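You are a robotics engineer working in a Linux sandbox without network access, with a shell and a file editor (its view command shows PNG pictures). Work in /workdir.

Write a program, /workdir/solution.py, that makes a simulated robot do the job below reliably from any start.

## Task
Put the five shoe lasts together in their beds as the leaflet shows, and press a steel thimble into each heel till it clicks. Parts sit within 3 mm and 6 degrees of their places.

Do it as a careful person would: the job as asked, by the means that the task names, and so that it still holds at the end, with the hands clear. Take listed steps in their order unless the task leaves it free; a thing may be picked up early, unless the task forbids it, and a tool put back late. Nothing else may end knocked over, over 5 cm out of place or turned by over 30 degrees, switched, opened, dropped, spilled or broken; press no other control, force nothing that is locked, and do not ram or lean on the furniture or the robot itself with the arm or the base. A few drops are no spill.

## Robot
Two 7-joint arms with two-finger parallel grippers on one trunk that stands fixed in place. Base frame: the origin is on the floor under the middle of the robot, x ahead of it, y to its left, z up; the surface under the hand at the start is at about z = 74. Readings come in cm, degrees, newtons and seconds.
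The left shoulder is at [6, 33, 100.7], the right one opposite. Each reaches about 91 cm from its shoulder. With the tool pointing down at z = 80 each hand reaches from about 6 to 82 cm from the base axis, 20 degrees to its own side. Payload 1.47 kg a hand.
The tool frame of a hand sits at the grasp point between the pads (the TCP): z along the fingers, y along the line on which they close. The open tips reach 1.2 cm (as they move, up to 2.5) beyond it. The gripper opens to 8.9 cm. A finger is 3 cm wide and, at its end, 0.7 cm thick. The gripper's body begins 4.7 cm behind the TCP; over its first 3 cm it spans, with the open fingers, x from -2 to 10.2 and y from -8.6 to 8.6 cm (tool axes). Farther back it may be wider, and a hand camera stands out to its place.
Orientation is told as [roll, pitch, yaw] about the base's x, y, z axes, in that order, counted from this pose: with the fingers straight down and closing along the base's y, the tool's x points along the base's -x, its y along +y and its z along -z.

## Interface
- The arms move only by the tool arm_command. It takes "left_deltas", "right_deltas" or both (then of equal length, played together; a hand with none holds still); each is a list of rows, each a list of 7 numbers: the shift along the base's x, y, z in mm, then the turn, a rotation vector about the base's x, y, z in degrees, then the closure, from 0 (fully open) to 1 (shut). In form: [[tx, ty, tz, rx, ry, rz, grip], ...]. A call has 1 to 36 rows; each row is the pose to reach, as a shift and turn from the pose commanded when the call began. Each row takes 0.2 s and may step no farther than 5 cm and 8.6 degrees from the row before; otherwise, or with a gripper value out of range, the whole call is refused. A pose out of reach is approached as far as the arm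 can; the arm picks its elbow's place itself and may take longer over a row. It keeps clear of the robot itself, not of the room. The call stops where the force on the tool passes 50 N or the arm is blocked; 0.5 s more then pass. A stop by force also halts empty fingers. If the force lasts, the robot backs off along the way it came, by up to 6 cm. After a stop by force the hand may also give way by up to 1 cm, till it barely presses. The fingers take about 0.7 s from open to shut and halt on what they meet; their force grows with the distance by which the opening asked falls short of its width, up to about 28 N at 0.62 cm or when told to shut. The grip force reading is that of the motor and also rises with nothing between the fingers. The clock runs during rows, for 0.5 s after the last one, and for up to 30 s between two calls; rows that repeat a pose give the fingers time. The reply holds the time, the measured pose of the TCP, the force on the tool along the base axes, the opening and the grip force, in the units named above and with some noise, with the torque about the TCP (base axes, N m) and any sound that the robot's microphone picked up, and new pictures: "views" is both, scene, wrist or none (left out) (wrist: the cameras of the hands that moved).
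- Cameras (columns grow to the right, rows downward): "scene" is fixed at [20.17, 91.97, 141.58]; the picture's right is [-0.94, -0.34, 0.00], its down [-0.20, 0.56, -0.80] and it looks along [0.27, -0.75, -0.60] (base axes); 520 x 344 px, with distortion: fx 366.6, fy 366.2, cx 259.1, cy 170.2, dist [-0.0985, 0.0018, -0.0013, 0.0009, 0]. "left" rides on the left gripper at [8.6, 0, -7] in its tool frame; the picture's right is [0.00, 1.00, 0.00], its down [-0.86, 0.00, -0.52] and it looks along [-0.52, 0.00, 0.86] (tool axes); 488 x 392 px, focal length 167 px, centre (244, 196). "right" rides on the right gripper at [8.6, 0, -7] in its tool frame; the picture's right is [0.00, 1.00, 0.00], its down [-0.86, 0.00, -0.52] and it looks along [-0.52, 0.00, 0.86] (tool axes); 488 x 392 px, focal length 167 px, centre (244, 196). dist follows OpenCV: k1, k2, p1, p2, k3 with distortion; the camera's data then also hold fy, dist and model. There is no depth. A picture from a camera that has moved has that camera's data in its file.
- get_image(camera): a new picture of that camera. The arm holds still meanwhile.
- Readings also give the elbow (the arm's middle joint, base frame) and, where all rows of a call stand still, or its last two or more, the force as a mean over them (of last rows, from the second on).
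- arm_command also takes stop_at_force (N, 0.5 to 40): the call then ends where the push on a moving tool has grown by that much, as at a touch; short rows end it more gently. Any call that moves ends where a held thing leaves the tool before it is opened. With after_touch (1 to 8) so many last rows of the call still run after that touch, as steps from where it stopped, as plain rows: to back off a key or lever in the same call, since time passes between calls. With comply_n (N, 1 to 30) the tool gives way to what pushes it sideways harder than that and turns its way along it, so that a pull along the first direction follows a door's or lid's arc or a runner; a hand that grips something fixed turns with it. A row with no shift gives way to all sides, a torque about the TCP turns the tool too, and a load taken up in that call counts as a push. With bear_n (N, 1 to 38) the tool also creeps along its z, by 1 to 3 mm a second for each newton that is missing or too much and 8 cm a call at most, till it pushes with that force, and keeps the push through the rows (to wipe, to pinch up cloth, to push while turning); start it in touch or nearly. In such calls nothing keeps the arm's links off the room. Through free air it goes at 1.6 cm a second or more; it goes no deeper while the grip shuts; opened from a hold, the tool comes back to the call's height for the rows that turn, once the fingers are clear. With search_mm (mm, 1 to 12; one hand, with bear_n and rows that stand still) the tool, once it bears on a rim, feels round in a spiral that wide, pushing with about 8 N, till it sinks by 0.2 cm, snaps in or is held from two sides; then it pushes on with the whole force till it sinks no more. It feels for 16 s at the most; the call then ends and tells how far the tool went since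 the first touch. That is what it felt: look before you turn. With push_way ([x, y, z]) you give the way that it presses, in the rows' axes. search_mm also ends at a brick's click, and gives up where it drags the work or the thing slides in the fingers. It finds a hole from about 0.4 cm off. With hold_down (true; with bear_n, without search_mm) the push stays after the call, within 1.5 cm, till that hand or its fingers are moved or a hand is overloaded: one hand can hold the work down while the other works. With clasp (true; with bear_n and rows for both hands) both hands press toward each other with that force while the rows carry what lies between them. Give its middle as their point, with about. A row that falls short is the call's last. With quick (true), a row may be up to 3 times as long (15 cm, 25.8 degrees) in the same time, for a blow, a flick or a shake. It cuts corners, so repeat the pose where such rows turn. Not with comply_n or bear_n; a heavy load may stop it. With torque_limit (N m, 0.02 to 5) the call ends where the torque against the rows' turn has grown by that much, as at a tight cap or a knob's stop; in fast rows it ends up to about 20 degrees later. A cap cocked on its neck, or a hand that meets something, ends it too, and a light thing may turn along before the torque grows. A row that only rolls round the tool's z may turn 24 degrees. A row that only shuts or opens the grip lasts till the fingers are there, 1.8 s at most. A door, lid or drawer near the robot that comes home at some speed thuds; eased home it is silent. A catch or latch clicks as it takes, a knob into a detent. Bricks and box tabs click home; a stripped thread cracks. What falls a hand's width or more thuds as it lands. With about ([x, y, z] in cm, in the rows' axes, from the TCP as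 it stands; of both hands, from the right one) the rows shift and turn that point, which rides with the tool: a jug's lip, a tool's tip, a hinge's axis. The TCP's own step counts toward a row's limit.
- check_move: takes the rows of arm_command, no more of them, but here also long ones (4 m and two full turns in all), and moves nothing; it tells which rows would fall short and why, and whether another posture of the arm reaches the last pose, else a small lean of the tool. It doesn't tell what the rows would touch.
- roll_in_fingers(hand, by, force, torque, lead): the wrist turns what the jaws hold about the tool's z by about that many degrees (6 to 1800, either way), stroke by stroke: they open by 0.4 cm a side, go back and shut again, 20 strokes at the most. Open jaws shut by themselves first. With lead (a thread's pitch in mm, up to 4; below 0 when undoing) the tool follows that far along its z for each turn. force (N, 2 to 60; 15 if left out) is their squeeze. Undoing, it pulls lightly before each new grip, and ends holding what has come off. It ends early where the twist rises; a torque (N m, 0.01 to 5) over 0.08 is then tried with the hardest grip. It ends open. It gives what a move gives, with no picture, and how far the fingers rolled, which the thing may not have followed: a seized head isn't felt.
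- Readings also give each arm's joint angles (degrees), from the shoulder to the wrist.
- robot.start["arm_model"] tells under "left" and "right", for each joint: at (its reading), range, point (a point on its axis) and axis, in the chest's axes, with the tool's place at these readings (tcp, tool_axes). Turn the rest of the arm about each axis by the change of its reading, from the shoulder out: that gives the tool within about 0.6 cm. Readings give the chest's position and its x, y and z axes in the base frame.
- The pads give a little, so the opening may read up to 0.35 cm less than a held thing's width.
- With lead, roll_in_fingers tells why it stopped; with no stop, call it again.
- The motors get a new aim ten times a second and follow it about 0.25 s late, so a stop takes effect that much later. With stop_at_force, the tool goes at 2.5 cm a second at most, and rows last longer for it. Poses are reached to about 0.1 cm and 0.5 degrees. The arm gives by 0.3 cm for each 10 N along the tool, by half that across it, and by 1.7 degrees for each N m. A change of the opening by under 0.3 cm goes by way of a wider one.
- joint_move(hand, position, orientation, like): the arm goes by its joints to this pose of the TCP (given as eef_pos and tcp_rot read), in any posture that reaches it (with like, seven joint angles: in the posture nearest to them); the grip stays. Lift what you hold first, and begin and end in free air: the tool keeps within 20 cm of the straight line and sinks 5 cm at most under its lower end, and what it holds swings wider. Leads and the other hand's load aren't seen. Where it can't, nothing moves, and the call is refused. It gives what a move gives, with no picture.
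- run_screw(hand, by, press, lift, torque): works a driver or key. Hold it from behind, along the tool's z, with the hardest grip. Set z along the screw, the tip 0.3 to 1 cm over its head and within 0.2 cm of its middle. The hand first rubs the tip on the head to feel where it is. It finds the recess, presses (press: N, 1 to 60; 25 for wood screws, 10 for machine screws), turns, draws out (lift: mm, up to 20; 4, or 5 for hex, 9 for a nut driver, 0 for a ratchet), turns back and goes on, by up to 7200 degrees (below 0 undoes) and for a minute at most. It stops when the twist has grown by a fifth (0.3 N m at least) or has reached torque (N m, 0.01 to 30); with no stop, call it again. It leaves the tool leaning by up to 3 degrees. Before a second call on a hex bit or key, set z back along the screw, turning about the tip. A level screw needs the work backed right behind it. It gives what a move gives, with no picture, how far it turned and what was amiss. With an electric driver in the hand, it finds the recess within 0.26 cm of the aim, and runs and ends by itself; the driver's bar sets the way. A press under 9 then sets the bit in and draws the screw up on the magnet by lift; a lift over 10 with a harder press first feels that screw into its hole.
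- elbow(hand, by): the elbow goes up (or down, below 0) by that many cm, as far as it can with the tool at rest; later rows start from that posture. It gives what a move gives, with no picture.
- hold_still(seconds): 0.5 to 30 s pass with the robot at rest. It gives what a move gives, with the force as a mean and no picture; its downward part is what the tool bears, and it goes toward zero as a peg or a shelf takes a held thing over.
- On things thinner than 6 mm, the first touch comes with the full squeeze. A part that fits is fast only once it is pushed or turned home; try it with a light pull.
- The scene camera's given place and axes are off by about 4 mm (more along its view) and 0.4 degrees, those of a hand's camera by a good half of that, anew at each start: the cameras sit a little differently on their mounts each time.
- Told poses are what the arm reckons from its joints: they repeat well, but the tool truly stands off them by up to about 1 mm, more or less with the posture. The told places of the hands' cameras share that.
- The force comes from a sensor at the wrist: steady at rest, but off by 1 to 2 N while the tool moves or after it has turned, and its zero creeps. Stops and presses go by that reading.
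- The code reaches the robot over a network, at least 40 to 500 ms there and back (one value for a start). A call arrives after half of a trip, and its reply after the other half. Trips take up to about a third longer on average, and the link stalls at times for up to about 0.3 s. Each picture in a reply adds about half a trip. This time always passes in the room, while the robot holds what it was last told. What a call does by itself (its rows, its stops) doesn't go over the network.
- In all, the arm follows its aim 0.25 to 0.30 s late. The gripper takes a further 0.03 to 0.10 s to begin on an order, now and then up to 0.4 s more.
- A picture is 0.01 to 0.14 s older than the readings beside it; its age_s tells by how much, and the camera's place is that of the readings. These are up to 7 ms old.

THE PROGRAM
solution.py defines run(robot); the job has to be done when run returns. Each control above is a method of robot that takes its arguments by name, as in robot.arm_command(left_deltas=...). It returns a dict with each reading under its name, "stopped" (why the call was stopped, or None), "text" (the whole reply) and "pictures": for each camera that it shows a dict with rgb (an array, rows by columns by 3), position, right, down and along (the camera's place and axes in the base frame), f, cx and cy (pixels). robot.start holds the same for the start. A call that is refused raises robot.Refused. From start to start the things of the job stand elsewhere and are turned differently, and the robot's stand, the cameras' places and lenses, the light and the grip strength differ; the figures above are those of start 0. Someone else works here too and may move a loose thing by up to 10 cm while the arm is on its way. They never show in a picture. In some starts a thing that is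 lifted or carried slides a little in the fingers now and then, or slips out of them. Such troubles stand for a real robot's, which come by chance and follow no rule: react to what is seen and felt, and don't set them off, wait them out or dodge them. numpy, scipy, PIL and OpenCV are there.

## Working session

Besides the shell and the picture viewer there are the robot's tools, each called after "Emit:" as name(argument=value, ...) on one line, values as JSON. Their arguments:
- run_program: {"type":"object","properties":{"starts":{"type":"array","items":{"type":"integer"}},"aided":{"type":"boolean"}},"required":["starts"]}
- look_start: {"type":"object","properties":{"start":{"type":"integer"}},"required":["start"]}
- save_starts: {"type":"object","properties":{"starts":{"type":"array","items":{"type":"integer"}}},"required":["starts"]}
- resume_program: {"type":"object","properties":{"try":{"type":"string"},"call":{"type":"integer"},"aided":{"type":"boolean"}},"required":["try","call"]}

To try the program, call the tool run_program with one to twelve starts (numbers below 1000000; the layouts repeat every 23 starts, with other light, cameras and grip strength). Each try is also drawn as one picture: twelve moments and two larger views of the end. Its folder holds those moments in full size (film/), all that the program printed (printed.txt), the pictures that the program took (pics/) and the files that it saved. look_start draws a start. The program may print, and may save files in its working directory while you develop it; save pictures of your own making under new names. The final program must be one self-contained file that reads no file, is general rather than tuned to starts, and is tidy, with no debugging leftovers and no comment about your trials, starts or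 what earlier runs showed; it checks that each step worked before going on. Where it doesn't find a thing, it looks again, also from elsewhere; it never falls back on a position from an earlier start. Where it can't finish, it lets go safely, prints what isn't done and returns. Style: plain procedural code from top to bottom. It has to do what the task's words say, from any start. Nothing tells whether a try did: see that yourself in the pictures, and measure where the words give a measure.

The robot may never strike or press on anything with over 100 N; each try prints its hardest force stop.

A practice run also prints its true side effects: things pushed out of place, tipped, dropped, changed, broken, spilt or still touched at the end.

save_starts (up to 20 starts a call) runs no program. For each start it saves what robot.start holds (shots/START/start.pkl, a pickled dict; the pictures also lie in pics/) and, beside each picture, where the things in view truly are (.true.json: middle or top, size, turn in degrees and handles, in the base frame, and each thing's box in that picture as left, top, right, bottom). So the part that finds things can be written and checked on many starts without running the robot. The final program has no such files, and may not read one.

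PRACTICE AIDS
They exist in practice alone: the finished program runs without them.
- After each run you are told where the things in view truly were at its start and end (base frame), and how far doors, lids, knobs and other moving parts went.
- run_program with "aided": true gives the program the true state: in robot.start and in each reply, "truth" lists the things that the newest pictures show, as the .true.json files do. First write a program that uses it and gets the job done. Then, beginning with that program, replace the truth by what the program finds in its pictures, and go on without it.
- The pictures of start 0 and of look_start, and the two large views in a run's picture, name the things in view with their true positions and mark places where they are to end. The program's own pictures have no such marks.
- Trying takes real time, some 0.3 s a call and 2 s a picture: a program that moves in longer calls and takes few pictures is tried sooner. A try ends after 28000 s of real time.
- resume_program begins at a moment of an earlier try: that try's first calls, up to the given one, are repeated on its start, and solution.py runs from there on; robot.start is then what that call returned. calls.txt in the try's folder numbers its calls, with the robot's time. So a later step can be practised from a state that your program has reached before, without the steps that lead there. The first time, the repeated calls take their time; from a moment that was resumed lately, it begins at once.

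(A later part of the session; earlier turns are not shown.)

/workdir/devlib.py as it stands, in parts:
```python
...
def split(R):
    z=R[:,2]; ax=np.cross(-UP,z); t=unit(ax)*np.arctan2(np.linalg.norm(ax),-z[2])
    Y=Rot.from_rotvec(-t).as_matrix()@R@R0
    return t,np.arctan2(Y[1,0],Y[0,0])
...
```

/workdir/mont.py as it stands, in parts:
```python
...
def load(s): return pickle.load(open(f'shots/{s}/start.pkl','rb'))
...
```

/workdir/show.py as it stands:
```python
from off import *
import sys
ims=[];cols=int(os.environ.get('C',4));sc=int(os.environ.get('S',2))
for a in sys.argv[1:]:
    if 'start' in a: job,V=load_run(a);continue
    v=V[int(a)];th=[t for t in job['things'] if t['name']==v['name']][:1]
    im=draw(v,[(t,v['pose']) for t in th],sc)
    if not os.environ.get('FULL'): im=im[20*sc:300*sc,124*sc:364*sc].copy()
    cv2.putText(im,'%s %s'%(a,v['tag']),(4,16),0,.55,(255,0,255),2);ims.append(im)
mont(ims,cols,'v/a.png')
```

```bash
cd /workdir && grep -B7 "PICK FAILED" runs/024_start20/printed.txt runs/024_start18/printed.txt runs/024_start21/printed.txt -h | cut -c1-170; echo; sed -n '/plan orange heel/,/plan green heel/p' runs/024_start18/printed.txt | cut -c1-150
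```

```text
seat green forepart 1 0.87 [-0.11  0.01  0.01] [ 0.   -0.   -0.48]
   [94] shot 37 put green forepart est-true [ 0.07 -0.02 -0.  ] yaw -0.4/0 tilt 0.0/0 [66.1, 10.4, 77.9]
plan yellow forepart {'cost': 3.24, 'hand': 'left', 'opening': 8.22, 'width': 5.02, 'square': 'True', 'direct': 'True'} [ 0. -0. -1.] [1.   0.09 0.  ]
check yellow forepart 0.97 [-0.07  0.02  0.01]
   [97] shot 38 hover yellow forepart est-true [-0.07 -0.04 -0.04] yaw 5.5/5 tilt 0.0/0 [63.3, 30.5, 76.7]
gap 5.12 3.84
  [103] stop: [[62.54, 30.36, 79.21]] in row 8 (left hand): the force on the tool changed by as much as was asked; the c
PICK FAILED None 5.12
--
seat green forepart 1 0.92 [-0.02 -0.    0.  ] [ 0.   -0.   -0.44]
   [97] shot 37 put green forepart est-true [-0.04  0.05 -0.  ] yaw -0.3/0 tilt 0.0/0 [66.3, 5.4, 77.9]
plan yellow forepart {'cost': 3.08, 'hand': 'left', 'opening': 8.22, 'width': 5.02, 'square': 'True', 'direct': 'True'} [-0. -0. -1.] [ 1. -0.  0.]
check yellow forepart 1.0 [ 0.02 -0.02  0.01]
   [100] shot 38 hover yellow forepart est-true [0.01 0.09 0.  ] yaw -0.1/0 tilt 0.0/0 [75.3, 37.3, 76.7]
gap 5.12 3.69
  [106] stop: [[74.66, 37.45, 79.48]] in row 6 (left hand): the force on the tool changed by as much as was asked; the c
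PICK FAILED None 5.12
--
thimble 0.06 0.36512998 [0.34 0.35] [59.99  0.85 76.42] [ 0.28 -0.96  0.08]
thimble 0.0 0.36004767 [0.21 0.23] [62.01 -5.46 76.42] [-0.43 -0.9   0.08]
plan orange forepart {'cost': 110.91, 'hand': 'left', 'opening': 8.5, 'width': 5.3, 'square': 'False', 'direct': 'False'} [ 0.51 -0.04 -0.86] [ 0.45 -0.83  0.31]
check orange forepart 0.91 [-0.01  0.05  0.  ]
   [57] shot 24 hover orange forepart est-true [ 0.04 -0.03 -0.03] yaw 115.4/115 tilt 0.2/0 [88.0, 49.7, 76.7]
gap 4.65 4.03
  [63] stop: [[87.41, 48.17, 79.24]] in row 14 (left hand): the force on the tool changed by as much as was asked; the 
PICK FAILED None 4.65
--
lead [0. 0. 0.] [ 0.04  0.02 -1.11] -1.11 [0.0, -0.2, 0.1]
  [438] heard snap
press 8 [ 0.04 -0.03  0.42] [-2.2, 0.4, 7.4]
plan thimble {'cost': 0.0, 'hand': 'left', 'opening': 4.8, 'width': 1.6, 'square': 'True', 'direct': 'True'} [ 0.  0. -1.] [1. 0. 0.]
check thimble 0.56 [-0.04  0.    0.  ]
   [442] shot 132 hover thimble est-true [-0.   -0.01  0.  ] yaw 0.0/23 tilt 0.0/0 [57.9, 16.7, 75.4]
  [443] stop: [[57.94, 16.64, 78.11]] in row 5 (left hand): the force on the tool changed by as much as was asked; the c
PICK FAILED stopped in row 5 (left hand): the force on the tool changed by as much as was asked; the commanded pose now lies on the row's line, as far along as the tool g

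plan orange heel {'cost': 25.21, 'hand': 'left', 'opening': 7.55, 'width': 4.35, 'square': 'True', 'direct': 'True'} [ 0.33 -0.52 -0.79] [ 0.42 -0.67 
check orange heel 0.97 [-0.    0.01 -0.  ]
   [198] shot 69 hover orange heel est-true [0.07 0.03 0.02] yaw -57.7/-58 tilt 0.0/0 [78.8, -2.8, 76.8]
gap 4.32 4.32
hold 0.66 [ 0.08 -0.06  0.03] [-0.12  0.84  0.63] 4.32
   [204] shot 71 held orange heel est-true [0.03 0.   0.01] yaw -58.3/-58 tilt 0.8/0 [78.9, -2.8, 79.3]
hold 0.56 [-1.01 -0.02  0.04] [  1.71 -10.89  -1.11] 4.32
   [207] shot 72 held orange heel est-true [-0.62  0.07 -0.62] yaw 2.1/0 tilt 11.0/1 [59.3, -1.9, 85.0]
plate [-0.02 -0.03 -0.01] 48
hold 0.69 [ 0.07 -0.01 -0.02] [-0.37  0.82 -0.56] 4.32
   [209] shot 73 held orange heel est-true [-0.46  0.12 -0.69] yaw 0.2/-2 tilt 1.0/10 [59.5, -2.0, 84.7]
  [211] stop: [[59.93, -2.03, 83.83]] in row 18 (left hand): the force on the tool changed by as much as was asked; the 
lead [0. 0. 0.] [-0.09  0.01  4.35] 4.36 [-0.3, -0.2, -0.5]
hold 0.67 [-0.05  0.    0.01] [-0.08  0.98 -0.33] 4.32
   [213] shot 74 held orange heel est-true [-0.52  0.1  -0.65] yaw 0.9/-1 tilt 0.9/10 [59.8, -2.0, 84.6]
hold 0.64 [ 0.02 -0.01  0.03] [0.37 0.41 0.83] 4.32
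   [215] shot 75 held orange heel est-true [-0.48  0.13 -0.69] yaw -0.2/-2 tilt 1.2/10 [59.6, -2.0, 84.7]
  [218] stop: [[60.04, -2.01, 83.9]] in row 18 (left hand): the force on the tool changed by as much as was asked; the 
lead [0. 0. 0.] [-0.02 -0.    4.4 ] 4.4 [-0.1, -0.1, 0.0]
hold 0.65 [-0.09 -0.    0.02] [0.06 0.1  0.56] 4.32
   [220] shot 76 held orange heel est-true [-0.55  0.14 -0.71] yaw -0.0/-2 tilt 0.4/9 [59.8, -2.0, 84.6]
  [222] stop: [[60.21, -2.06, 83.93]] in row 18 (left hand): the force on the tool changed by as much as was asked; the 
lead [0.17 0.   0.  ] [ 0.13 -0.06  4.34] 4.32 [-0.1, 0.1, 0.1]
hold 0.62 [ 0.07 -0.   -0.02] [-0.01  0.51 -0.32] 4.32
   [224] shot 77 held orange heel est-true [-0.47  0.09 -0.66] yaw 0.8/-1 tilt 0.4/9 [60.0, -1.9, 84.7]
hold 0.62 [-0.03  0.01 -0.04] [-0.34 -0.98 -0.63] 4.28
   [226] shot 78 held orange heel est-true [-0.56  0.06 -0.68] yaw 0.4/-2 tilt 1.1/9 [59.7, -1.8, 84.7]
  [229] stop: [[60.08, -1.81, 83.84]] in row 17 (left hand): the force on the tool changed by as much as was asked; the 
lead [0.09 0.15 0.  ] [-0.01  0.21  4.34] 4.33 [-0.2, 0.0, -0.2]
hold 0.66 [-0.09 -0.02  0.09] [0.44 1.64 1.42] 4.28
   [231] shot 79 held orange heel est-true [-0.49  0.15 -0.77] yaw -0.2/-2 tilt 2.1/11 [59.8, -1.8, 84.6]
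hold 0.64 [-0.03  0.    0.02] [ 0.08 -0.07  0.32] 4.28
   [233] shot 80 held orange heel est-true [-0.56  0.15 -0.84] yaw -0.4/-2 tilt 0.3/9 [59.6, -1.9, 84.8]
  [236] stop: [[59.89, -1.93, 83.87]] in row 18 (left hand): the force on the tool changed by as much as was asked; the 
lead [-0.08  0.15  0.  ] [-0.21  0.1   4.21] 4.2 [-0.8, -0.3, -0.2]
hold 0.67 [ 0.02 -0.01  0.02] [0.03 1.14 0.06] 4.28
   [238] shot 81 held orange heel est-true [-0.52  0.05 -0.76] yaw 0.5/-1 tilt 1.0/10 [59.7, -1.8, 84.7]
hold 0.66 [0.01 0.   0.  ] [ 0.15  0.25 -0.01] 4.28
   [240] shot 82 held orange heel est-true [-0.53  0.09 -0.74] yaw 0.2/-1 tilt 0.2/9 [59.4, -2.0, 84.8]
  [242] stop: [[59.89, -1.94, 83.95]] in row 18 (left hand): the force on the tool changed by as much as was asked; the 
lead [-0.17  0.    0.  ] [-0.27  0.06  4.3 ] 4.29 [-0.1, 0.2, 0.4]
hold 0.65 [-0.06  0.    0.  ] [-0.13 -0.63  0.1 ] 4.28
   [244] shot 83 held orange heel est-true [-0.54  0.11 -0.82] yaw 0.1/-1 tilt 0.6/8 [59.6, -1.9, 84.7]
hold 0.64 [ 0.01 -0.   -0.01] [0.02 0.1  0.24] 4.28
   [246] shot 84 held orange heel est-true [-0.53  0.13 -0.77] yaw 0.0/-1 tilt 0.2/9 [59.5, -2.2, 84.8]
  [249] stop: [[59.96, -2.19, 83.9]] in row 18 (left hand): the force on the tool changed by as much as was asked; the 
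lead [-0.09 -0.15  0.  ] [-0.16 -0.17  4.24] 4.21 [-0.4, 0.0, 0.3]
hold 0.69 [-0.01 -0.    0.01] [ 0.04  0.38 -0.03] 4.28
   [251] shot 85 held orange heel est-true [-0.52  0.08 -0.83] yaw 0.3/-1 tilt 0.6/9 [59.7, -2.1, 84.8]
  [252] stop: [[60.12, -2.19, 83.95]] in row 18 (left hand): the force on the tool changed by as much as was asked; the 
lead [ 0.08 -0.15  0.  ] [ 0.04 -0.19  4.28] 4.23 [-0.5, -0.1, 0.3]
hold 0.68 [ 0.05  0.   -0.04] [-0.08 -0.3  -0.34] 4.28
   [254] shot 86 held orange heel est-true [-0.61  0.03 -0.8 ] yaw 0.5/-1 tilt 0.6/10 [59.9, -2.1, 84.8]
staging 13.5 (array([57.25, 29.63, 74.  ]), array([0., 0., 1.]))
hold 0.85 [ 1.03  0.07 -0.19] [-2.21  8.4  -0.37] 4.28
   [258] shot 87 held orange heel est-true [0.02 0.04 0.07] yaw 59.0/59 tilt 8.5/9 [55.9, 27.4, 84.5]
  [260] stop: [[55.79, 27.07, 77.64]] in row 14 (left hand): the force on the tool changed by as much as was asked; the 
check orange heel 0.94 [ 0.01 -0.01  0.  ]
   [263] shot 88 staged orange heel est-true [0.03 0.08 0.  ] yaw 60.0/60 tilt 0.0/0 [55.5, 26.8, 76.8]
seat green forepart 3 0.88 [ 0.02 -0.04 -0.03] [ 0.05 -0.96 -1.12]
seat orange forepart 3 0.9 [ 0.2  -0.03 -0.04] [ 0.11 -0.1   0.47]
seat blue forepart 3 0.87 [ 0.07  0.   -0.03] [-0.59  0.25 -0.2 ]
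   [270] shot 91 found orange heel est-true [ 0.01 -0.02  0.  ] yaw 59.5/60 tilt 0.0/0 [55.5, 26.8, 76.8]
plan orange heel {'cost': 0.0, 'hand': 'left', 'opening': 7.55, 'width': 4.35, 'square': 'True', 'direct': 'True'} [-0.  0. -1.] [ 0.51  0.86 -0.  ]
check orange heel 0.96 [-0.02  0.09  0.  ]
   [273] shot 92 hover orange heel est-true [0.02 0.06 0.01] yaw 60.1/60 tilt 0.0/0 [55.5, 26.8, 76.8]
gap 4.36 4.36
hold 0.89 [ 0.    0.07 -0.06] [-0.56 -0.03  0.77] 4.36
   [279] shot 94 held orange heel est-true [0.05 0.09 0.08] yaw 59.3/59 tilt 0.6/0 [55.5, 26.8, 79.3]
hold 0.89 [ 0.01 -0.01  0.  ] [0.08 0.1  0.19] 4.36
   [282] shot 95 held orange heel est-true [0.05 0.03 0.05] yaw 0.2/0 tilt 0.1/0 [59.3, -2.0, 84.9]
plate [-0.04 -0.03  0.01] 65
hold 0.91 [-0. -0.  0.] [0.01 0.07 0.02] 4.36
   [284] shot 96 held orange heel est-true [ 0.04  0.04 -0.01] yaw 0.4/1 tilt 0.1/0 [59.3, -1.8, 84.0]
lead [0. 0. 0.] [-0.01  0.01  0.01] 0.03 [-0.9, 0.5, 2.6]
plate [-0.03  0.01  0.  ] 56
seat orange heel 1 0.95 [ 0.15 -0.13  0.  ] [ 0.   -0.    0.47]
   [290] shot 97 put orange heel est-true [0.05 0.03 0.  ] yaw 0.6/1 tilt 0.0/0 [59.5, -2.0, 78.0]
plan green heel {'cost': 4.49, 'hand': 'right', 'opening': 7.43, 'width': 4.23, 'square': 'True', 'direct': 'True'} [ 0.09  0.15 -0.98] [0.5  0.85 0.1
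```

```bash
cd /workdir && sed -n '/plan orange heel/,/plan red heel/p' runs/024_start14/printed.txt | cut -c1-150 | head -75
```

```text
plan orange heel {'cost': 0.72, 'hand': 'right', 'opening': 7.55, 'width': 4.35, 'square': 'True', 'direct': 'True'} [-0. -0. -1.] [-0.25  0.97  0.  ]
check orange heel 0.97 [ 0.02  0.03 -0.01]
   [186] shot 64 hover orange heel est-true [0.04 0.07 0.01] yaw 104.1/104 tilt 0.0/0 [72.2, -43.9, 76.8]
gap 4.4 4.4
hold 0.94 [-0.02 -0.03 -0.02] [-0.42  0.44  0.59] 4.4
   [192] shot 66 held orange heel est-true [0.07 0.05 0.03] yaw 103.6/104 tilt 0.6/1 [72.1, -43.9, 79.3]
hold 0.9 [ 0.03 -0.   -0.02] [-0.13 -0.38  0.09] 4.4
   [196] shot 67 held orange heel est-true [ 0.06  0.01 -0.02] yaw 0.4/1 tilt 0.4/0 [54.4, -6.9, 85.0]
plate [-0.   -0.02 -0.03] 66
hold 0.9 [ 0. -0. -0.] [-0.01 -0.04  0.04] 4.4
   [198] shot 68 held orange heel est-true [0.08 0.01 0.06] yaw 0.9/1 tilt 0.3/0 [53.9, -7.0, 84.0]
  [201] stop: [[54.86, -7.11, 78.7]] in row 33 (right hand): the force on the tool changed by as much as was asked; the
lead [0. 0. 0.] [-0.01 -0.02  0.46] 0.46 [0.4, -0.1, 0.2]
hold 0.91 [ 0.03  0.01 -0.02] [ 0.4  -1.17  0.18] 4.4
   [203] shot 69 held orange heel est-true [0.1  0.07 0.03] yaw 1.2/1 tilt 1.4/1 [54.2, -7.1, 84.0]
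  [207] stop: [[54.87, -7.01, 78.6]] in row 33 (right hand): the force on the tool changed by as much as was asked; the
lead [0. 0. 0.] [0.   0.03 0.38] 0.39 [0.7, 0.3, -1.3]
hold 0.92 [ 0.02  0.01 -0.02] [ 0.19 -0.76  0.14] 4.4
   [209] shot 70 held orange heel est-true [0.06 0.03 0.02] yaw 1.0/1 tilt 1.1/1 [54.3, -7.0, 84.0]
  [211] stop: [[55.0, -6.95, 78.26]] in row 35 (right hand): the force on the tool changed by as much as was asked; the
lead [0.17 0.   0.  ] [0.18 0.06 0.04] 0.03 [0.0, 0.0, 0.2]
plate [-0.    0.02  0.01] 60
seat orange heel 1 0.98 [ 0.06 -0.02  0.  ] [ 0.  -0.   0.5]
   [214] shot 71 put orange heel est-true [0.05 0.   0.  ] yaw 0.7/1 tilt 0.0/0 [54.4, -6.9, 78.0]
plan green heel {'cost': 4.16, 'hand': 'right', 'opening': 7.43, 'width': 4.23, 'square': 'True', 'direct': 'True'} [ 0.17  0.01 -0.98] [0.98 0.03 0.1
check green heel 0.97 [ 0.   -0.02  0.01]
   [217] shot 72 hover green heel est-true [0.03 0.07 0.02] yaw 2.0/2 tilt 0.0/0 [64.8, -32.9, 76.8]
gap 4.25 4.25
hold 0.9 [ 0.09 -0.07 -0.01] [-0.07  0.25  0.17] 4.25
   [223] shot 74 held green heel est-true [0.07 0.02 0.  ] yaw 2.0/2 tilt 0.2/0 [64.8, -32.8, 79.3]
hold 0.78 [0.   0.06 0.14] [ 3.75 -0.49  2.51] 4.15
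   [227] shot 75 held green heel est-true [0.07 0.03 0.  ] yaw -1.7/-2 tilt 4.1/4 [54.2, 0.4, 84.8]
plate [-0.  0. -0.] 47
hold 0.78 [-0. -0.  0.] [0.05 0.08 0.05] 4.15
   [229] shot 76 held green heel est-true [0.08 0.12 0.07] yaw 0.1/0 tilt 0.5/0 [53.8, 0.5, 84.0]
  [232] stop: [[54.34, 0.69, 79.08]] in row 34 (right hand): the force on the tool changed by as much as was asked; the
lead [0. 0. 0.] [0.01 0.08 0.5 ] 0.5 [0.1, 0.2, 0.4]
hold 0.78 [ 0.03 -0.    0.01] [ 0.04 -1.21 -0.02] 4.15
   [234] shot 77 held green heel est-true [ 0.13  0.   -0.01] yaw 0.1/0 tilt 1.2/2 [54.0, 0.6, 84.0]
  [236] stop: [[54.35, 0.71, 79.06]] in row 34 (right hand): the force on the tool changed by as much as was asked; the
lead [0. 0. 0.] [0.03 0.03 0.43] 0.44 [0.2, 0.3, 0.3]
hold 0.76 [ 0.02 -0.    0.  ] [ 0.06 -0.99  0.03] 4.15
   [238] shot 78 held green heel est-true [ 0.12  0.11 -0.01] yaw -0.5/-1 tilt 1.2/1 [54.0, 0.5, 84.0]
lead [0.17 0.   0.  ] [0.21 0.08 0.03] 0.02 [-0.6, -0.6, 2.8]
plate [ 0.01 -0.01  0.01] 42
seat green heel 1 0.85 [0.07 0.11 0.  ] [ 0.  -0.  -0.1]
   [245] shot 79 put green heel est-true [0.12 0.04 0.  ] yaw 0.1/0 tilt 0.0/0 [54.2, 0.6, 78.0]
plan yellow heel {'cost': 41.23, 'hand': 'right', 'opening': 8.9, 'width': 5.91, 'square': 'True', 'direct': 'False'} [ 0.16  0.07 -0.98] [0.91 0.37 0
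check yellow heel 0.97 [ 0.02 -0.    0.01]
   [249] shot 80 hover yellow heel est-true [0.05 0.01 0.02] yaw 112.5/113 tilt 0.0/0 [79.6, -26.1, 76.8]
gap 5.92 5.92
hold 0.89 [-0.01 -0.05 -0.01] [ 0.4   0.46 -0.  ] 5.92
   [255] shot 82 held yellow heel est-true [0.06 0.04 0.05] yaw 112.6/113 tilt 0.6/0 [79.6, -26.1, 79.3]
staging 13.28 (array([52.78, 24.87, 74.  ]), array([0., 0., 1.]))
hold 0.38 [ 0.12 -0.04  0.21] [ 2.76 10.73  2.12] 5.92
   [258] shot 83 held yellow heel est-true [0.03 0.13 0.9 ] yaw 148.8/150 tilt 11.2/1 [55.2, 23.4, 82.7]
  [260] stop: [[55.17, 23.17, 79.3]] in row 31 (right hand): the force on the tool changed by as much as was asked; the
BLOCKED 74.81
staging 4.29 (array([ 70.01, -36.61,  74.  ]), array([0., 0., 1.]))
ROUTE 0.05 [55.14 23.17 81.77] [ 67.12 -36.58  85.33]
hold 0.9 [-0.22  0.04  0.9 ] [-3.01 -8.73 -2.47] 5.92
   [265] shot 84 held yellow heel est-true [0.02 0.1  0.01] yaw 2.4/1 tilt 9.4/10 [67.0, -36.4, 82.9]
  [267] stop: [[67.04, -36.46, 79.2]] in row 14 (right hand): the force on the tool changed by as much as was asked; the
check yellow heel 0.96 [ 0.03 -0.01  0.01]
   [270] shot 85 staged yellow heel est-true [ 0.08 -0.    0.01] yaw -0.0/0 tilt 0.0/0 [67.0, -36.5, 76.8]
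plan yellow heel {'cost': 4.2, 'hand': 'right', 'opening': 7.32, 'width': 4.12, 'square': 'True', 'direct': 'True'} [ 0.17 -0.   -0.98] [ 0.98 -0.    
check yellow heel 0.97 [0.02 0.01 0.  ]
   [273] shot 86 hover yellow heel est-true [0.1  0.02 0.01] yaw -0.4/0 tilt 0.0/0 [67.0, -36.5, 76.8]
gap 4.15 4.15
hold 0.91 [ 0.03  0.01 -0.02] [ 0.04 -0.12  0.07] 4.15
   [279] shot 88 held yellow heel est-true [0.12 0.05 0.06] yaw -0.4/0 tilt 0.2/0 [67.0, -36.5, 79.3]
hold 0.88 [-0.04  0.01  0.04] [-0.11  0.65 -0.34] 4.15
   [283] shot 89 held yellow heel est-true [ 0.03  0.08 -0.02] yaw 0.7/0 tilt 0.6/0 [54.0, 7.8, 84.9]
plate [ 0.01 -0.01  0.  ] 14
hold 0.88 [ 0. -0. -0.] [-0.02  0.01  0.03] 4.15
```

```bash
cd /workdir && python show.py 024_start18 71 72 73 87 024_start14 82 83 024_start18 39 024_start21 132
```

```text
(no output)
```

View /workdir/v/a.png

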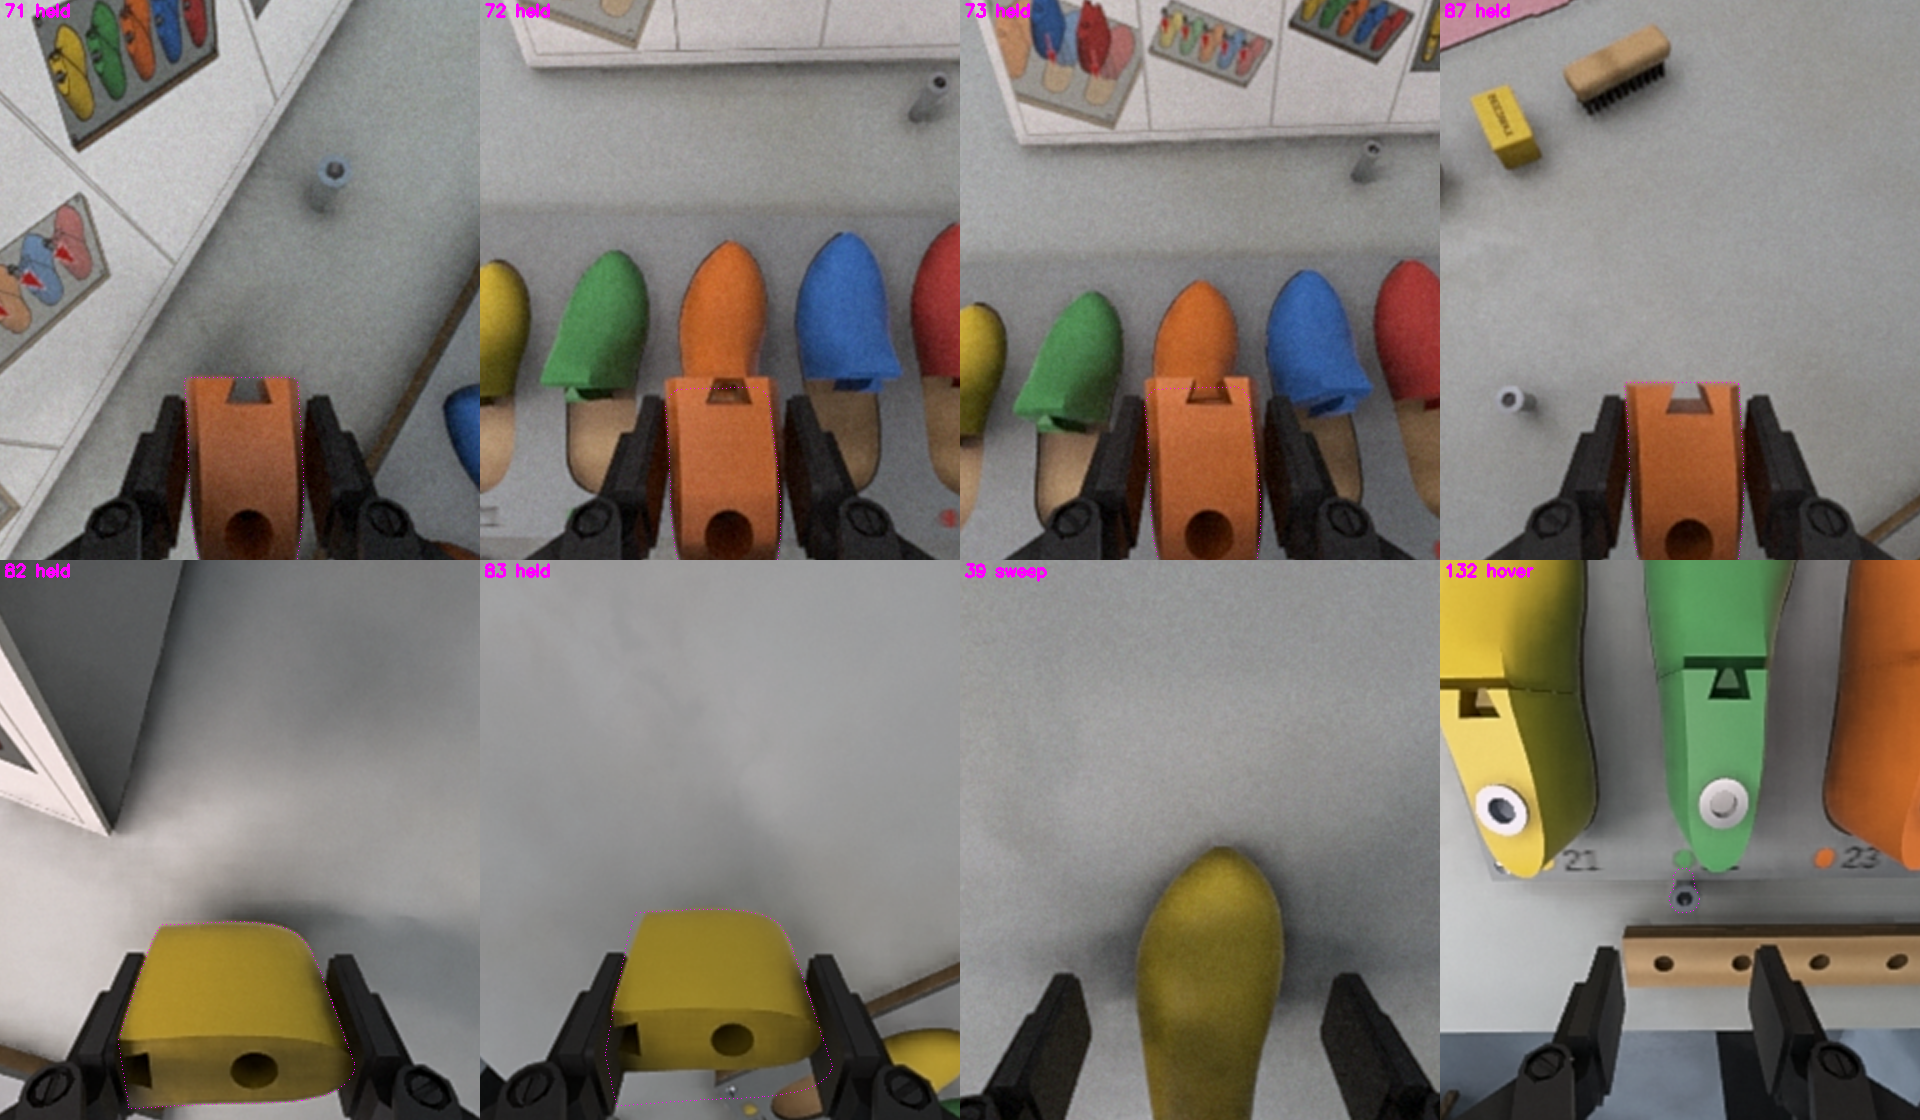

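```bash
cd /workdir && cat > t27.py <<'E'
import pickle,sys,numpy as np
NOM={'forepart':[3.15,3.6,4.1,4.55,5.05],'heel':[-3.55,-3.4,-3.25,-3.15,-3.0]};C=["yellow", "green", "orange", "blue", "red"]
for d in sys.argv[1:]:
    S=pickle.load(open(f'runs/{d}/shots.pkl','rb'));p=pickle.load(open(f'runs/{d}/job.pkl','rb'))['plate'][:3,3]
    x0=round((p[0]-47.6)/5)*5+47.6;print(d,'plate est-nom %.2f'%(p[0]-x0))
    for i,c in enumerate(C):
        out=[];last={}
        for n,s in enumerate(S):
            for t in s['truth'] or []:
                for k in NOM:
                    if t['name']==f'{c} last {k}' and abs(t['centre'][2]-77.95)<.12 and abs(t['centre'][0]-x0-NOM[k][i])<1:
                        v=round(t['centre'][0]-x0-NOM[k][i],2)
                        if last.get(k)!=v: out.append(f"{k[0]}{v:+.2f}@{n}:{s['tag']}/{(s.get('name') or '')[:1]}{(s.get('name') or ' ').split(' ')[-1][:1]}");last[k]=v
        print('  ',c,' '.join(out))
E
python t27.py 024_start20 024_start11 024_start18 024_start21 024_start3 024_start14; grep -l "70.7\|70.8" -r start0 2>/dev/null | head; ls start0/pics; ls
```

```text
024_start20 plate est-nom 0.03
   yellow f-0.05@49:held/yf f+0.15@93:put/yh h+0.15@93:put/yh f+0.25@111:held/tt
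   green f-0.10@36:held/gf f+0.20@87:put/gh h+0.10@87:put/gh h+0.20@117:held/tt h+0.10@118:hover/tt
   orange f+0.00@29:held/of f+0.10@76:put/oh h-0.05@76:put/oh h+0.05@123:held/tt
   blue f+0.15@69:held/bf f+0.05@70:put/bf f+0.15@105:put/bh h+0.15@105:put/bh h+0.05@129:held/tt f+0.25@130:hover/tt h+0.15@130:hover/tt
   red f+0.05@61:held/rf f+0.15@99:put/rh h+0.10@99:put/rh
024_start11 plate est-nom 0.02
   yellow f-0.15@48:held/yf f+0.05@91:put/yh h-0.05@91:put/yh h+0.05@110:hover/tt
   green f-0.10@37:put/gf f+0.00@80:put/gh h-0.10@80:put/gh f+0.10@116:hover/tt h+0.00@116:hover/tt
   orange f+0.10@29:held/of f+0.00@30:put/of f+0.20@74:put/oh h+0.15@74:put/oh
   blue f-0.05@62:held/bf h-0.05@103:put/bh f+0.05@127:held/tt f+0.15@128:hover/tt h+0.05@128:hover/tt
   red f+0.05@55:held/rf f+0.15@97:put/rh h+0.10@97:put/rh h+0.20@134:held/tt f+0.25@135:sweep/
024_start18 plate est-nom 0.04
   yellow f-0.15@48:held/yf f+0.05@111:put/yh h-0.05@111:put/yh
   green f+0.10@36:held/gf h+0.10@103:put/gh h+0.00@135:held/tt f+0.20@136:hover/tt
   orange f+0.10@29:held/of f+0.00@30:put/of f+0.10@74:held/oh f+0.20@77:held/oh h+0.15@97:put/oh h+0.05@141:held/tt
   blue f+0.05@67:held/bf f+0.15@123:put/bh h+0.15@123:put/bh h+0.05@147:held/tt
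   red f+0.05@60:held/rf h+0.00@117:put/rh h+0.10@154:sweep/
024_start21 plate est-nom 0.05
   yellow f-0.05@58:held/yf f+0.05@96:put/yh h-0.05@96:put/yh
   green f+0.00@46:held/gf f+0.20@90:put/gh h+0.10@90:put/gh
   orange f+0.00@39:held/of f+0.20@84:put/oh h+0.15@84:put/oh
   blue f-0.05@77:held/bf f+0.05@113:put/bh h-0.05@113:put/bh
   red f+0.05@70:held/rf h+0.00@102:put/rh f+0.15@148:sweep/
024_start3 plate est-nom 0.01
   yellow f-0.05@52:held/yf f+0.05@103:put/yh h-0.05@103:put/yh h+0.05@121:held/tt h-0.05@122:hover/tt
   green f-0.10@36:held/gf f+0.00@90:put/gh h-0.10@90:put/gh
   orange f+0.10@29:held/of h+0.05@84:put/oh f+0.20@134:hover/tt
   blue f-0.05@77:held/bf f+0.15@115:put/bh h+0.05@115:put/bh h-0.05@139:held/tt h+0.05@140:hover/tt
   red f+0.15@64:held/rf f+0.05@109:put/rh h+0.10@109:put/rh h+0.00@145:held/tt f+0.15@146:sweep/ h+0.10@146:sweep/
024_start14 plate est-nom 0.03
   yellow f-0.05@43:held/yf f-0.15@44:put/yf f+0.05@91:put/yh h-0.05@91:put/yh h+0.05@111:hover/tt
   green f-0.10@36:held/gf f+0.10@79:put/gh h+0.00@79:put/gh f+0.20@116:held/tt h+0.10@116:held/tt
   orange f-0.10@29:held/of f+0.00@70:held/oh f+0.10@71:put/oh h+0.05@71:put/oh f+0.20@123:held/tt h+0.15@123:held/tt f+0.10@147:put/oh h+0.05@147:put/oh
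   blue f+0.15@62:held/bf f+0.25@104:put/bh h+0.15@104:put/bh h+0.25@130:hover/tt
   red f+0.05@55:held/rf f-0.05@56:put/rf f-0.15@97:held/rh f+0.05@98:put/rh h+0.00@98:put/rh
000_left.json
000_left.png
000_right.json
000_right.png
000_scene.json
000_scene.png
D.pkl
D1.pkl
D2.pkl
ba.py
ba2.py
body.py
body_drop.py
body_main.py
body_x.py
devlib.py
e1.py
e2.py
export.py
export2.py
f.txt
forepart_fit2.pkl
h.txt
heel_fit2.pkl
lg.sh
lib.py
mk.sh
mont.py
o1.txt
o2.txt
off.py
pics
plate0.py
plate_fit.pkl
plate_init.pkl
rep.py
runs
shape.py
shape2.py
shape_fit.pkl
shots
show.py
solution.py
solution_last_full.py
src
src_v1
src_v2
src_v3
start0
swiv.py
t1.py
t10.py
t11.py
t12.py
t13.py
t2.py
t20.py
t21.py
t22.py
t23.py
t24.py
t25.py
t26.py
t27.py
t3.py
t4.py
t5.py
t6.py
t7.py
t8.py
t9.py
top.py
truth.py
v
```

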